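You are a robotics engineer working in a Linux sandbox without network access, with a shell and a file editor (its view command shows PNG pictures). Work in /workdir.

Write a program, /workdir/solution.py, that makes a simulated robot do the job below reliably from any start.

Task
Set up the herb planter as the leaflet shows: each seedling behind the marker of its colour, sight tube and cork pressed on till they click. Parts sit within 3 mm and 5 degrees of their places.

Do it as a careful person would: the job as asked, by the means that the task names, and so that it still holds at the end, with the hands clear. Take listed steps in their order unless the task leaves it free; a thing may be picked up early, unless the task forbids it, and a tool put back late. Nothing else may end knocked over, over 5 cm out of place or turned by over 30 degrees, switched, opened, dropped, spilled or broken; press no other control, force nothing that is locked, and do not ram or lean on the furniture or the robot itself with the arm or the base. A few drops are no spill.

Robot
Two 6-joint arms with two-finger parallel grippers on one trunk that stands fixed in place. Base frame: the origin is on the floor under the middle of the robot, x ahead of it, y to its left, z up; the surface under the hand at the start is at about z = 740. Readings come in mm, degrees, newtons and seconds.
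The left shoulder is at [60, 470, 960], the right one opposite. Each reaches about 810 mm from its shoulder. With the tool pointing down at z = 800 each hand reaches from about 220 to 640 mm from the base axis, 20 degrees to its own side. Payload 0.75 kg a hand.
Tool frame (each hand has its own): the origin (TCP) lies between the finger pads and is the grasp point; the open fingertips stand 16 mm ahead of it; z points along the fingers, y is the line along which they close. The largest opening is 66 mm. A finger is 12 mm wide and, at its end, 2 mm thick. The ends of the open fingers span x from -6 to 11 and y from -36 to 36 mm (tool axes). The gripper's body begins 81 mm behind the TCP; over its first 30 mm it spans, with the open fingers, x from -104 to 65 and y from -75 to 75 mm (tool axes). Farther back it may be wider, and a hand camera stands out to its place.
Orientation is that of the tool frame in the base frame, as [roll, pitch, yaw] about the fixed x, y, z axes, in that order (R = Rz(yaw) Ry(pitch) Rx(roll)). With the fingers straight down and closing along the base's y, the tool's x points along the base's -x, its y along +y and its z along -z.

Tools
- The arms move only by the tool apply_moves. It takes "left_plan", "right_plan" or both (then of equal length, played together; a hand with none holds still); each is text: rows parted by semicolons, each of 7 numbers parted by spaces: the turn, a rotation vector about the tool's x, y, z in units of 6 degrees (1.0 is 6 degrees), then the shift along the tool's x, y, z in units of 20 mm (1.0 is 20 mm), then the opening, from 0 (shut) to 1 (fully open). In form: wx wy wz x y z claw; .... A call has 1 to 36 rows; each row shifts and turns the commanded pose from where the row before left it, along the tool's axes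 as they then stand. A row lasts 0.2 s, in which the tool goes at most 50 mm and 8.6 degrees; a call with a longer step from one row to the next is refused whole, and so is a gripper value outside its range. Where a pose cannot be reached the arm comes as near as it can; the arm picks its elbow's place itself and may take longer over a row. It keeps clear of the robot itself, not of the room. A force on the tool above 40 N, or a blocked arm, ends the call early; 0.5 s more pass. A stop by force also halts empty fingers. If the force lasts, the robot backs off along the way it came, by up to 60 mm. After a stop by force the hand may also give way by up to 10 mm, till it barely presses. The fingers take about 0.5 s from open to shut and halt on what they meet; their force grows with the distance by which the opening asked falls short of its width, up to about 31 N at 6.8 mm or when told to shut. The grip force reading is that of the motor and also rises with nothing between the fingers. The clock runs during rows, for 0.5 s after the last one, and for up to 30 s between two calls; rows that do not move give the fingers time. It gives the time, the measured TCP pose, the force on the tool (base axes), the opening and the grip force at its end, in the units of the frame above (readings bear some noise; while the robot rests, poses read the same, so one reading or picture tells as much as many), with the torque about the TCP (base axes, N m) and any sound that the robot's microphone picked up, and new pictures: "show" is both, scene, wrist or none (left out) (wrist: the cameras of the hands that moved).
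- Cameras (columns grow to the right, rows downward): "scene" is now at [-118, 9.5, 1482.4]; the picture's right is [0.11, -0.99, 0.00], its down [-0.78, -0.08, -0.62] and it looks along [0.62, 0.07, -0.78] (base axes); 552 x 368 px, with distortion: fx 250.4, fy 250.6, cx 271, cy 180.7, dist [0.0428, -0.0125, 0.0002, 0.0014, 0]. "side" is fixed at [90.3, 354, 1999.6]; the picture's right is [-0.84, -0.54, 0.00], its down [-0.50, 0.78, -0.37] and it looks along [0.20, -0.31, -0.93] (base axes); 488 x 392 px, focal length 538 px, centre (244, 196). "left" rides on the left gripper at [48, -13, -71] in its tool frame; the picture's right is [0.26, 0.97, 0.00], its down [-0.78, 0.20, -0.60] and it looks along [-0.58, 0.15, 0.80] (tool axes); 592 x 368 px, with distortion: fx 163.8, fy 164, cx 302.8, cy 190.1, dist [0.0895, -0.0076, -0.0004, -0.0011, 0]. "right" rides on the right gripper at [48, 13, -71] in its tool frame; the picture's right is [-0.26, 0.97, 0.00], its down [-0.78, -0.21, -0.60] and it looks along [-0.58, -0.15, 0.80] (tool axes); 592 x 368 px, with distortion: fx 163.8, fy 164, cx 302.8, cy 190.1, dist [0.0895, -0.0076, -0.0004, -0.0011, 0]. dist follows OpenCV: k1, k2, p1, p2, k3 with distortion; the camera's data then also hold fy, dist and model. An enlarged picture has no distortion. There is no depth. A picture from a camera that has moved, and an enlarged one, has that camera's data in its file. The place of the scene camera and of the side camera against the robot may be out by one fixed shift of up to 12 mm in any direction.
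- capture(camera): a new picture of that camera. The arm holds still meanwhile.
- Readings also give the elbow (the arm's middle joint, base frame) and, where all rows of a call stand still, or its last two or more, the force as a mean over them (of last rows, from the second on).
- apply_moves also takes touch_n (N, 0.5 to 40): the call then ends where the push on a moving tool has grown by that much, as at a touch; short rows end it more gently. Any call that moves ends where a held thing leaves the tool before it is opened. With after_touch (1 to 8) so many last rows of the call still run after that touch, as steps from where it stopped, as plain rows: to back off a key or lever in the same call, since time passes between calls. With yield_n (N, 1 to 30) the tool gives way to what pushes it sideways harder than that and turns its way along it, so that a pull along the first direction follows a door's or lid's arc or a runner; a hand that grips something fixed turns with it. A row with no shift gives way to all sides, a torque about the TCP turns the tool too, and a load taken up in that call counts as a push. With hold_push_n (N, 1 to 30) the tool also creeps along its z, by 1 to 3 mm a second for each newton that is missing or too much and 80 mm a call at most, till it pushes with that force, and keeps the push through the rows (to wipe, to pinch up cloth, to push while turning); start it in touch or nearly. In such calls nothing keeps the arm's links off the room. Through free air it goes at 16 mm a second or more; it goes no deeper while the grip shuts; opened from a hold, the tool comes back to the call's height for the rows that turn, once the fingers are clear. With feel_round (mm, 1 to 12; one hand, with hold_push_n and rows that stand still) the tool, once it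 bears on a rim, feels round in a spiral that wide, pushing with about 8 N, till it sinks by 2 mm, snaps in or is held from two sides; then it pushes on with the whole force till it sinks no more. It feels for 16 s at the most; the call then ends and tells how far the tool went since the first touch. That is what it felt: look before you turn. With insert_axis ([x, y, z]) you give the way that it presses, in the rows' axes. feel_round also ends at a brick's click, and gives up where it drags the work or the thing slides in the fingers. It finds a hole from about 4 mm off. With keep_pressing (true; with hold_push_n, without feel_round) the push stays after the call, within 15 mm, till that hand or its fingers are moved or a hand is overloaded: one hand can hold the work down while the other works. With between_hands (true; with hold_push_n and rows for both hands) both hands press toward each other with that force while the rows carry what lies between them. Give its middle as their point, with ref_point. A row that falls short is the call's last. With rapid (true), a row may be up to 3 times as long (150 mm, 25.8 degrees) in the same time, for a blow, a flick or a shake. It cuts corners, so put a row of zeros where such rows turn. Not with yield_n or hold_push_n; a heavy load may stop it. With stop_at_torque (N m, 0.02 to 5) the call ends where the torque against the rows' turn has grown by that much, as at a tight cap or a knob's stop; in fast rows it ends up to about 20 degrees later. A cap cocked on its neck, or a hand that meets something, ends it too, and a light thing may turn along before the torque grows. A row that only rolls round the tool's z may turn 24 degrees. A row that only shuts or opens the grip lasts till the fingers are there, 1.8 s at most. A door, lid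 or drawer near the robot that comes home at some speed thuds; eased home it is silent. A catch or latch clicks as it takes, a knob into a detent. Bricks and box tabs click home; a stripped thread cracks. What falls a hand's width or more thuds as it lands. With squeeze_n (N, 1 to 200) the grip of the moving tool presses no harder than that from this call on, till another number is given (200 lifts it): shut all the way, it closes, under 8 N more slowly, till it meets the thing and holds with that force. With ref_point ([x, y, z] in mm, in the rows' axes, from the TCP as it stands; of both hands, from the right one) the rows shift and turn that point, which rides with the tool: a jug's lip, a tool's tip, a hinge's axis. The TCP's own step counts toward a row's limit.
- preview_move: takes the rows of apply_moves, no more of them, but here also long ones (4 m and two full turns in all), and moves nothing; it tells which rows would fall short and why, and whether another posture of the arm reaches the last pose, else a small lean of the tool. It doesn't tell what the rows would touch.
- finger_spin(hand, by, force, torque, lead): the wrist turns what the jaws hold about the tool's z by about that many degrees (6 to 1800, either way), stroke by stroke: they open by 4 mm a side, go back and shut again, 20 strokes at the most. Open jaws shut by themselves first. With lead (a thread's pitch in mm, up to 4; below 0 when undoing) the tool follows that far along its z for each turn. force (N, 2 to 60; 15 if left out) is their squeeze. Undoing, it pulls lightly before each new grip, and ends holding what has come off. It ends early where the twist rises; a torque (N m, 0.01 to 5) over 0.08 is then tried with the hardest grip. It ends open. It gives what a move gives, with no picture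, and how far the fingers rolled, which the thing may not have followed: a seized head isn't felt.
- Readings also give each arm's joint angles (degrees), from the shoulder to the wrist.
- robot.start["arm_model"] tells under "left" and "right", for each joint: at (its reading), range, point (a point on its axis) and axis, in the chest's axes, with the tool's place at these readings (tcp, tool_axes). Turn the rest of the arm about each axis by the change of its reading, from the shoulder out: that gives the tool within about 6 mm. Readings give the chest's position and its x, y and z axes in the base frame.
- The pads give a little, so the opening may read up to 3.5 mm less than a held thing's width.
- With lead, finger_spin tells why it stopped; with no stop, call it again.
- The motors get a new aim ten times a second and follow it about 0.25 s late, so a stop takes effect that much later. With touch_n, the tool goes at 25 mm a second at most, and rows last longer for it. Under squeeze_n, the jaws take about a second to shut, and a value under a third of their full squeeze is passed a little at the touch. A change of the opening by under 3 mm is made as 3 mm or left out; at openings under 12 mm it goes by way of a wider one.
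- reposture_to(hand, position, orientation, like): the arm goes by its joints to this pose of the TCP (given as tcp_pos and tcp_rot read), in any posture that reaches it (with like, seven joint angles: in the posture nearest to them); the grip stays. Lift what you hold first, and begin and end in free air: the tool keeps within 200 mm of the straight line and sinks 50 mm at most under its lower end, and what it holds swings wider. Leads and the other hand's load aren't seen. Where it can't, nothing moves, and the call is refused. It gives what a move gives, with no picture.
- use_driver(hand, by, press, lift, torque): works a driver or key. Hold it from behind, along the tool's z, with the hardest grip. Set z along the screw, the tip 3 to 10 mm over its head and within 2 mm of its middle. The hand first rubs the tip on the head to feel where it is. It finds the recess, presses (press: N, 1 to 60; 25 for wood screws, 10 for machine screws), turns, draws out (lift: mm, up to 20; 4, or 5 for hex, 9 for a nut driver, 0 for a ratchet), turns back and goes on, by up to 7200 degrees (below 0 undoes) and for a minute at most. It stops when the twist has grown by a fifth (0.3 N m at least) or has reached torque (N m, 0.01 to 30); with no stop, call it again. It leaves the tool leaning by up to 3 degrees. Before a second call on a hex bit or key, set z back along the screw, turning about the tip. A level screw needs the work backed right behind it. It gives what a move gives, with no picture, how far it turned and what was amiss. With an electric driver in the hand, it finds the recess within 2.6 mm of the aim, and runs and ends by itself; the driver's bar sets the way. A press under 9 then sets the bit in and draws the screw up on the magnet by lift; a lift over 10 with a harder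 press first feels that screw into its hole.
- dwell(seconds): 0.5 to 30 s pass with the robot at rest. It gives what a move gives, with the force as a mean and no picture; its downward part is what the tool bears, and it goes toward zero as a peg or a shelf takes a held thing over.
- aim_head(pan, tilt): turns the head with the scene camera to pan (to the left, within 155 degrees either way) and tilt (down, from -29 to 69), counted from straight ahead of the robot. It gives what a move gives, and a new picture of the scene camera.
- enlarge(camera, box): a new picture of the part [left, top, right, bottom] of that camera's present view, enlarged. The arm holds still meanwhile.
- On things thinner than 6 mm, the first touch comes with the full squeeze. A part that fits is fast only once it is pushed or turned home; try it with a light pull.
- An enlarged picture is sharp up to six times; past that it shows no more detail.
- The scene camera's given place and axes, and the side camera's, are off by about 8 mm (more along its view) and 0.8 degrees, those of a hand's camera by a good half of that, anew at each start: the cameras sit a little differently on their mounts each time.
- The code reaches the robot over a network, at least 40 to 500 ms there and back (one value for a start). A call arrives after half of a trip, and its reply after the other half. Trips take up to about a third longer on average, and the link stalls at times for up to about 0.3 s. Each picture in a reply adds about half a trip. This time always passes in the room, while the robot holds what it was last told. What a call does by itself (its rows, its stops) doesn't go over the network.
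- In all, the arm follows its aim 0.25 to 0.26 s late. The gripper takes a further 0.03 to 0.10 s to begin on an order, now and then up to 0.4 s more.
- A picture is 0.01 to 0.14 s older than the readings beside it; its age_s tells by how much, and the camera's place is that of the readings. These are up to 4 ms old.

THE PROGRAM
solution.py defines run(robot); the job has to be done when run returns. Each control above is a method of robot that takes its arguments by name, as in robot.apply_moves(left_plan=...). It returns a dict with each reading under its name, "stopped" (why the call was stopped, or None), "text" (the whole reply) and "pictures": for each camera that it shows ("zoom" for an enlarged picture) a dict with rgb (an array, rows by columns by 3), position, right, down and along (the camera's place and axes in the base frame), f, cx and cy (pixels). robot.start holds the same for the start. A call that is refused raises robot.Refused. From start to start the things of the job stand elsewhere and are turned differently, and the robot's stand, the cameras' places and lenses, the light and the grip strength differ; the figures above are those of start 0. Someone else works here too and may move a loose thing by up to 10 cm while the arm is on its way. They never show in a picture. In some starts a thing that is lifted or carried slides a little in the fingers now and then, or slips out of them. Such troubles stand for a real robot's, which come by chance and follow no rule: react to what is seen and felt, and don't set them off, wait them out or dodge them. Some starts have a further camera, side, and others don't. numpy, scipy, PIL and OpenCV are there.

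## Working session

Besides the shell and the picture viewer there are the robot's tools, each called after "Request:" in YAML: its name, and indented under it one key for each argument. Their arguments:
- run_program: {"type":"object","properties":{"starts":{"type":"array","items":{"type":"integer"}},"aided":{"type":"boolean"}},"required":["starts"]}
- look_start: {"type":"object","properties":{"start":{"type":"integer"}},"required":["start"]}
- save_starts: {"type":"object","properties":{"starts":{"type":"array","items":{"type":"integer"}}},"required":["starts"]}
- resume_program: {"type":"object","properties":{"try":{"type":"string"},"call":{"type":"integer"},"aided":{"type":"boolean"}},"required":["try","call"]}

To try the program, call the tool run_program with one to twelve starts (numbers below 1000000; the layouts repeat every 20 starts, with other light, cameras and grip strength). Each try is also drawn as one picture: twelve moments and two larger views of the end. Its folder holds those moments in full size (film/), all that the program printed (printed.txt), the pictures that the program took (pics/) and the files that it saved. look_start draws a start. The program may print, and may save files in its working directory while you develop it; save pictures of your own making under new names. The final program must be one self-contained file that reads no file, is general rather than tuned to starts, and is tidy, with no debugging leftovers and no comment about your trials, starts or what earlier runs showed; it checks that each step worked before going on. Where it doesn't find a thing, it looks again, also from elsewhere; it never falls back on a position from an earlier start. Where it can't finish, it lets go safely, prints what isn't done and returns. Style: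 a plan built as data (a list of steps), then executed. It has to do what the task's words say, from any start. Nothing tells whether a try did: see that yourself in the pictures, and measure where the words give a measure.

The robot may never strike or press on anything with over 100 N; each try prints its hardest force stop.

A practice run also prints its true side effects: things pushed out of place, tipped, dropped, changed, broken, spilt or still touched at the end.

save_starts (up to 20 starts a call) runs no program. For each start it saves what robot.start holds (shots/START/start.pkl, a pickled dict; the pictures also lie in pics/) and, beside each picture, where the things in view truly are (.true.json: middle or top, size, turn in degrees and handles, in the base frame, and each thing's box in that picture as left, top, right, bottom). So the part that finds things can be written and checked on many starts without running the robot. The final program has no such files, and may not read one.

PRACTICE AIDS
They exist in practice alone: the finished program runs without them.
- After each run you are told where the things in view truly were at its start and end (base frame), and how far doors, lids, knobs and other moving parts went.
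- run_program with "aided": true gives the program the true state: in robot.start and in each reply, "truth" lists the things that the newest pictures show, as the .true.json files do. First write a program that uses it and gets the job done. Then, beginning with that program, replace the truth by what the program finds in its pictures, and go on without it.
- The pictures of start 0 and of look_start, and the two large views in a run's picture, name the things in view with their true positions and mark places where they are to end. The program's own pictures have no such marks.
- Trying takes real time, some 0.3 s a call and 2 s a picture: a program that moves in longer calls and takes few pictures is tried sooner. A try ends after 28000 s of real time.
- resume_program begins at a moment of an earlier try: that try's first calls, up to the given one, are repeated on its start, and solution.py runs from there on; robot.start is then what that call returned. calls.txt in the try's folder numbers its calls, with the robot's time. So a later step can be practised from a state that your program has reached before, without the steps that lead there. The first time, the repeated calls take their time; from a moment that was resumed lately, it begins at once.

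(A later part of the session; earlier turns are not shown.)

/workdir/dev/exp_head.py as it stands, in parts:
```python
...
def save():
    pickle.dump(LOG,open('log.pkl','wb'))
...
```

View /workdir/dev/o.png

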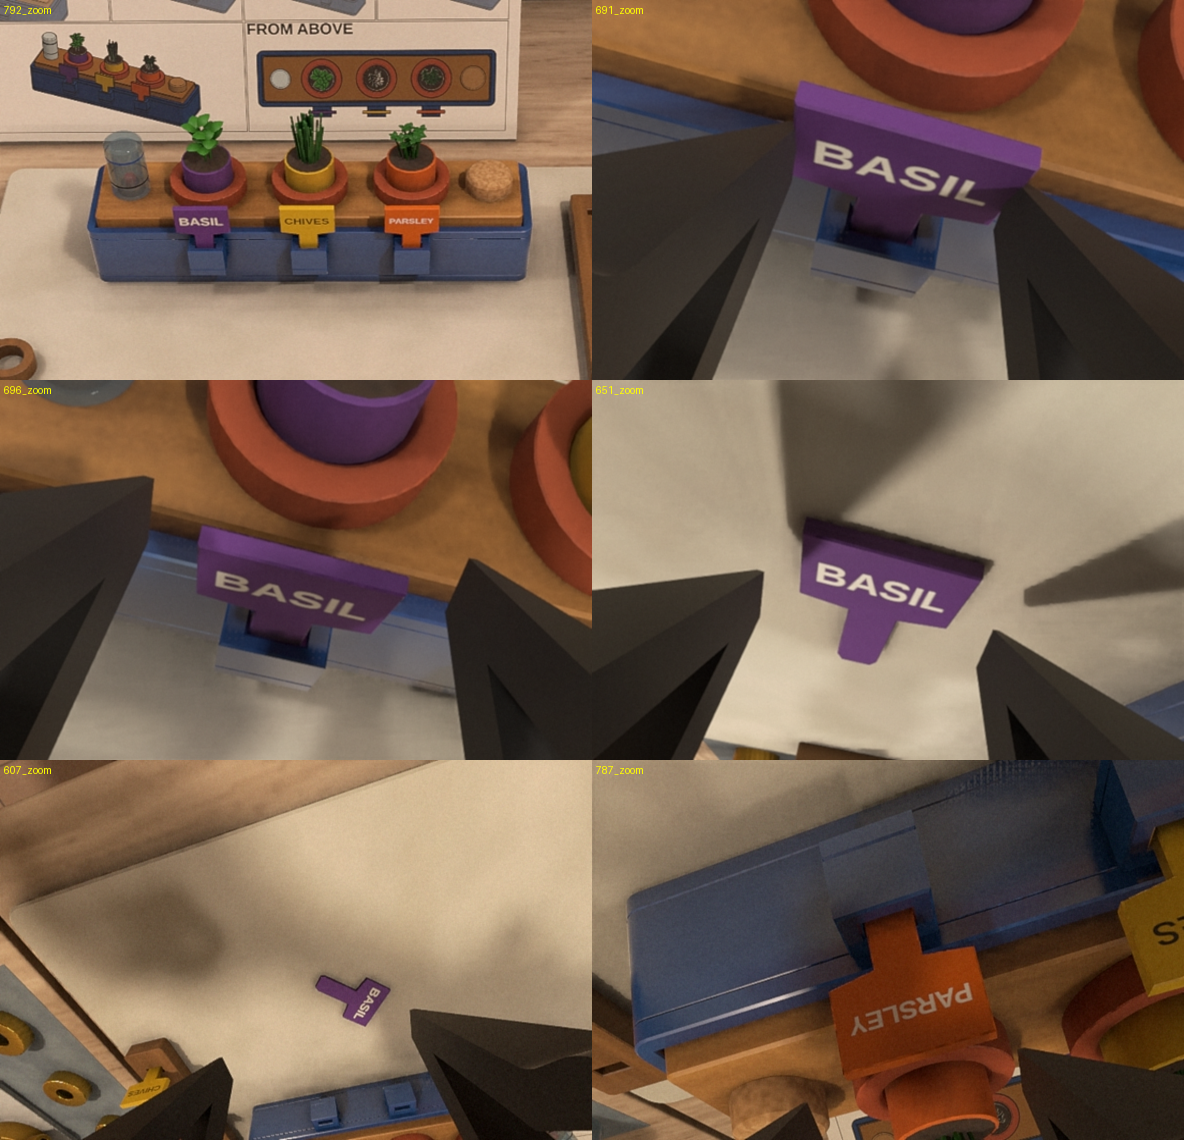

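```bash
cd /workdir && python3 - <<'P'
from PIL import Image, ImageDraw
import glob
ds=sorted(glob.glob('runs/056_start*'))
S=Image.new('RGB',(3*470,4*250))
for i,d in enumerate(ds):
    f=sorted(glob.glob(d+'/pics/*_zoom.png'))[-1]
    im=Image.open(f).convert('RGB'); w,h=im.size
    im=im.crop((0,int(h*.12),w,int(h*.9))).resize((470,250)); ImageDraw.Draw(im).text((4,4),d[-3:],fill='red'); S.paste(im,(470*(i%3),250*(i//3)))
S.save('dev/o1.png')
P
md5sum solution.py dev/final_056.py runs/056_start801/solution.py
```

```text
a90f233e37648f5cce0a7c369b3a140a  solution.py
a90f233e37648f5cce0a7c369b3a140a  dev/final_056.py
a90f233e37648f5cce0a7c369b3a140a  runs/056_start801/solution.py
```

View /workdir/dev/o1.png

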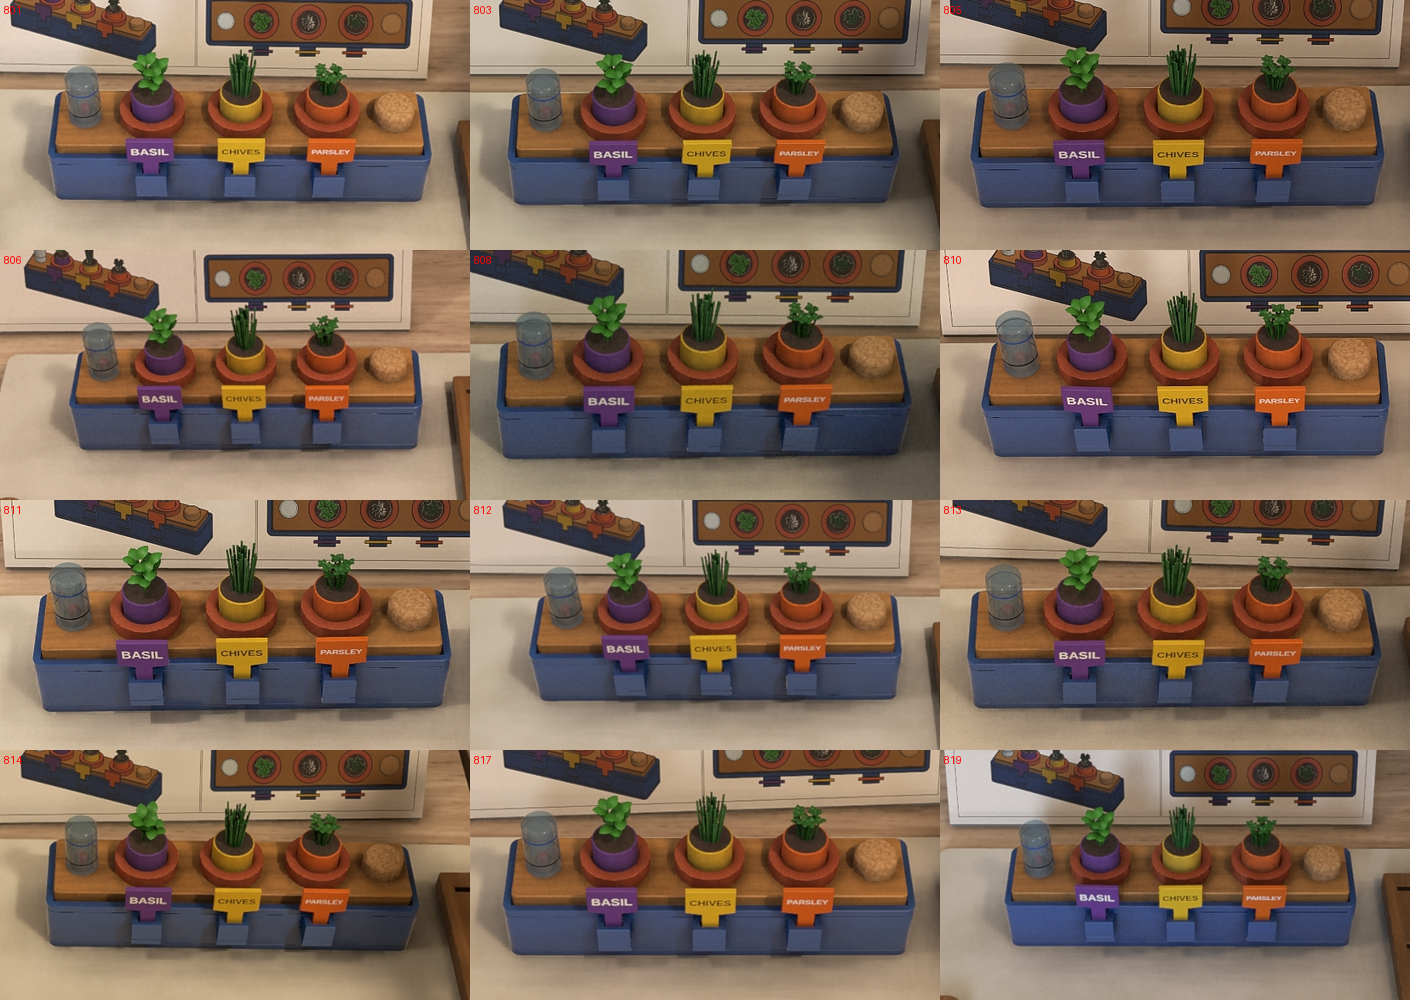

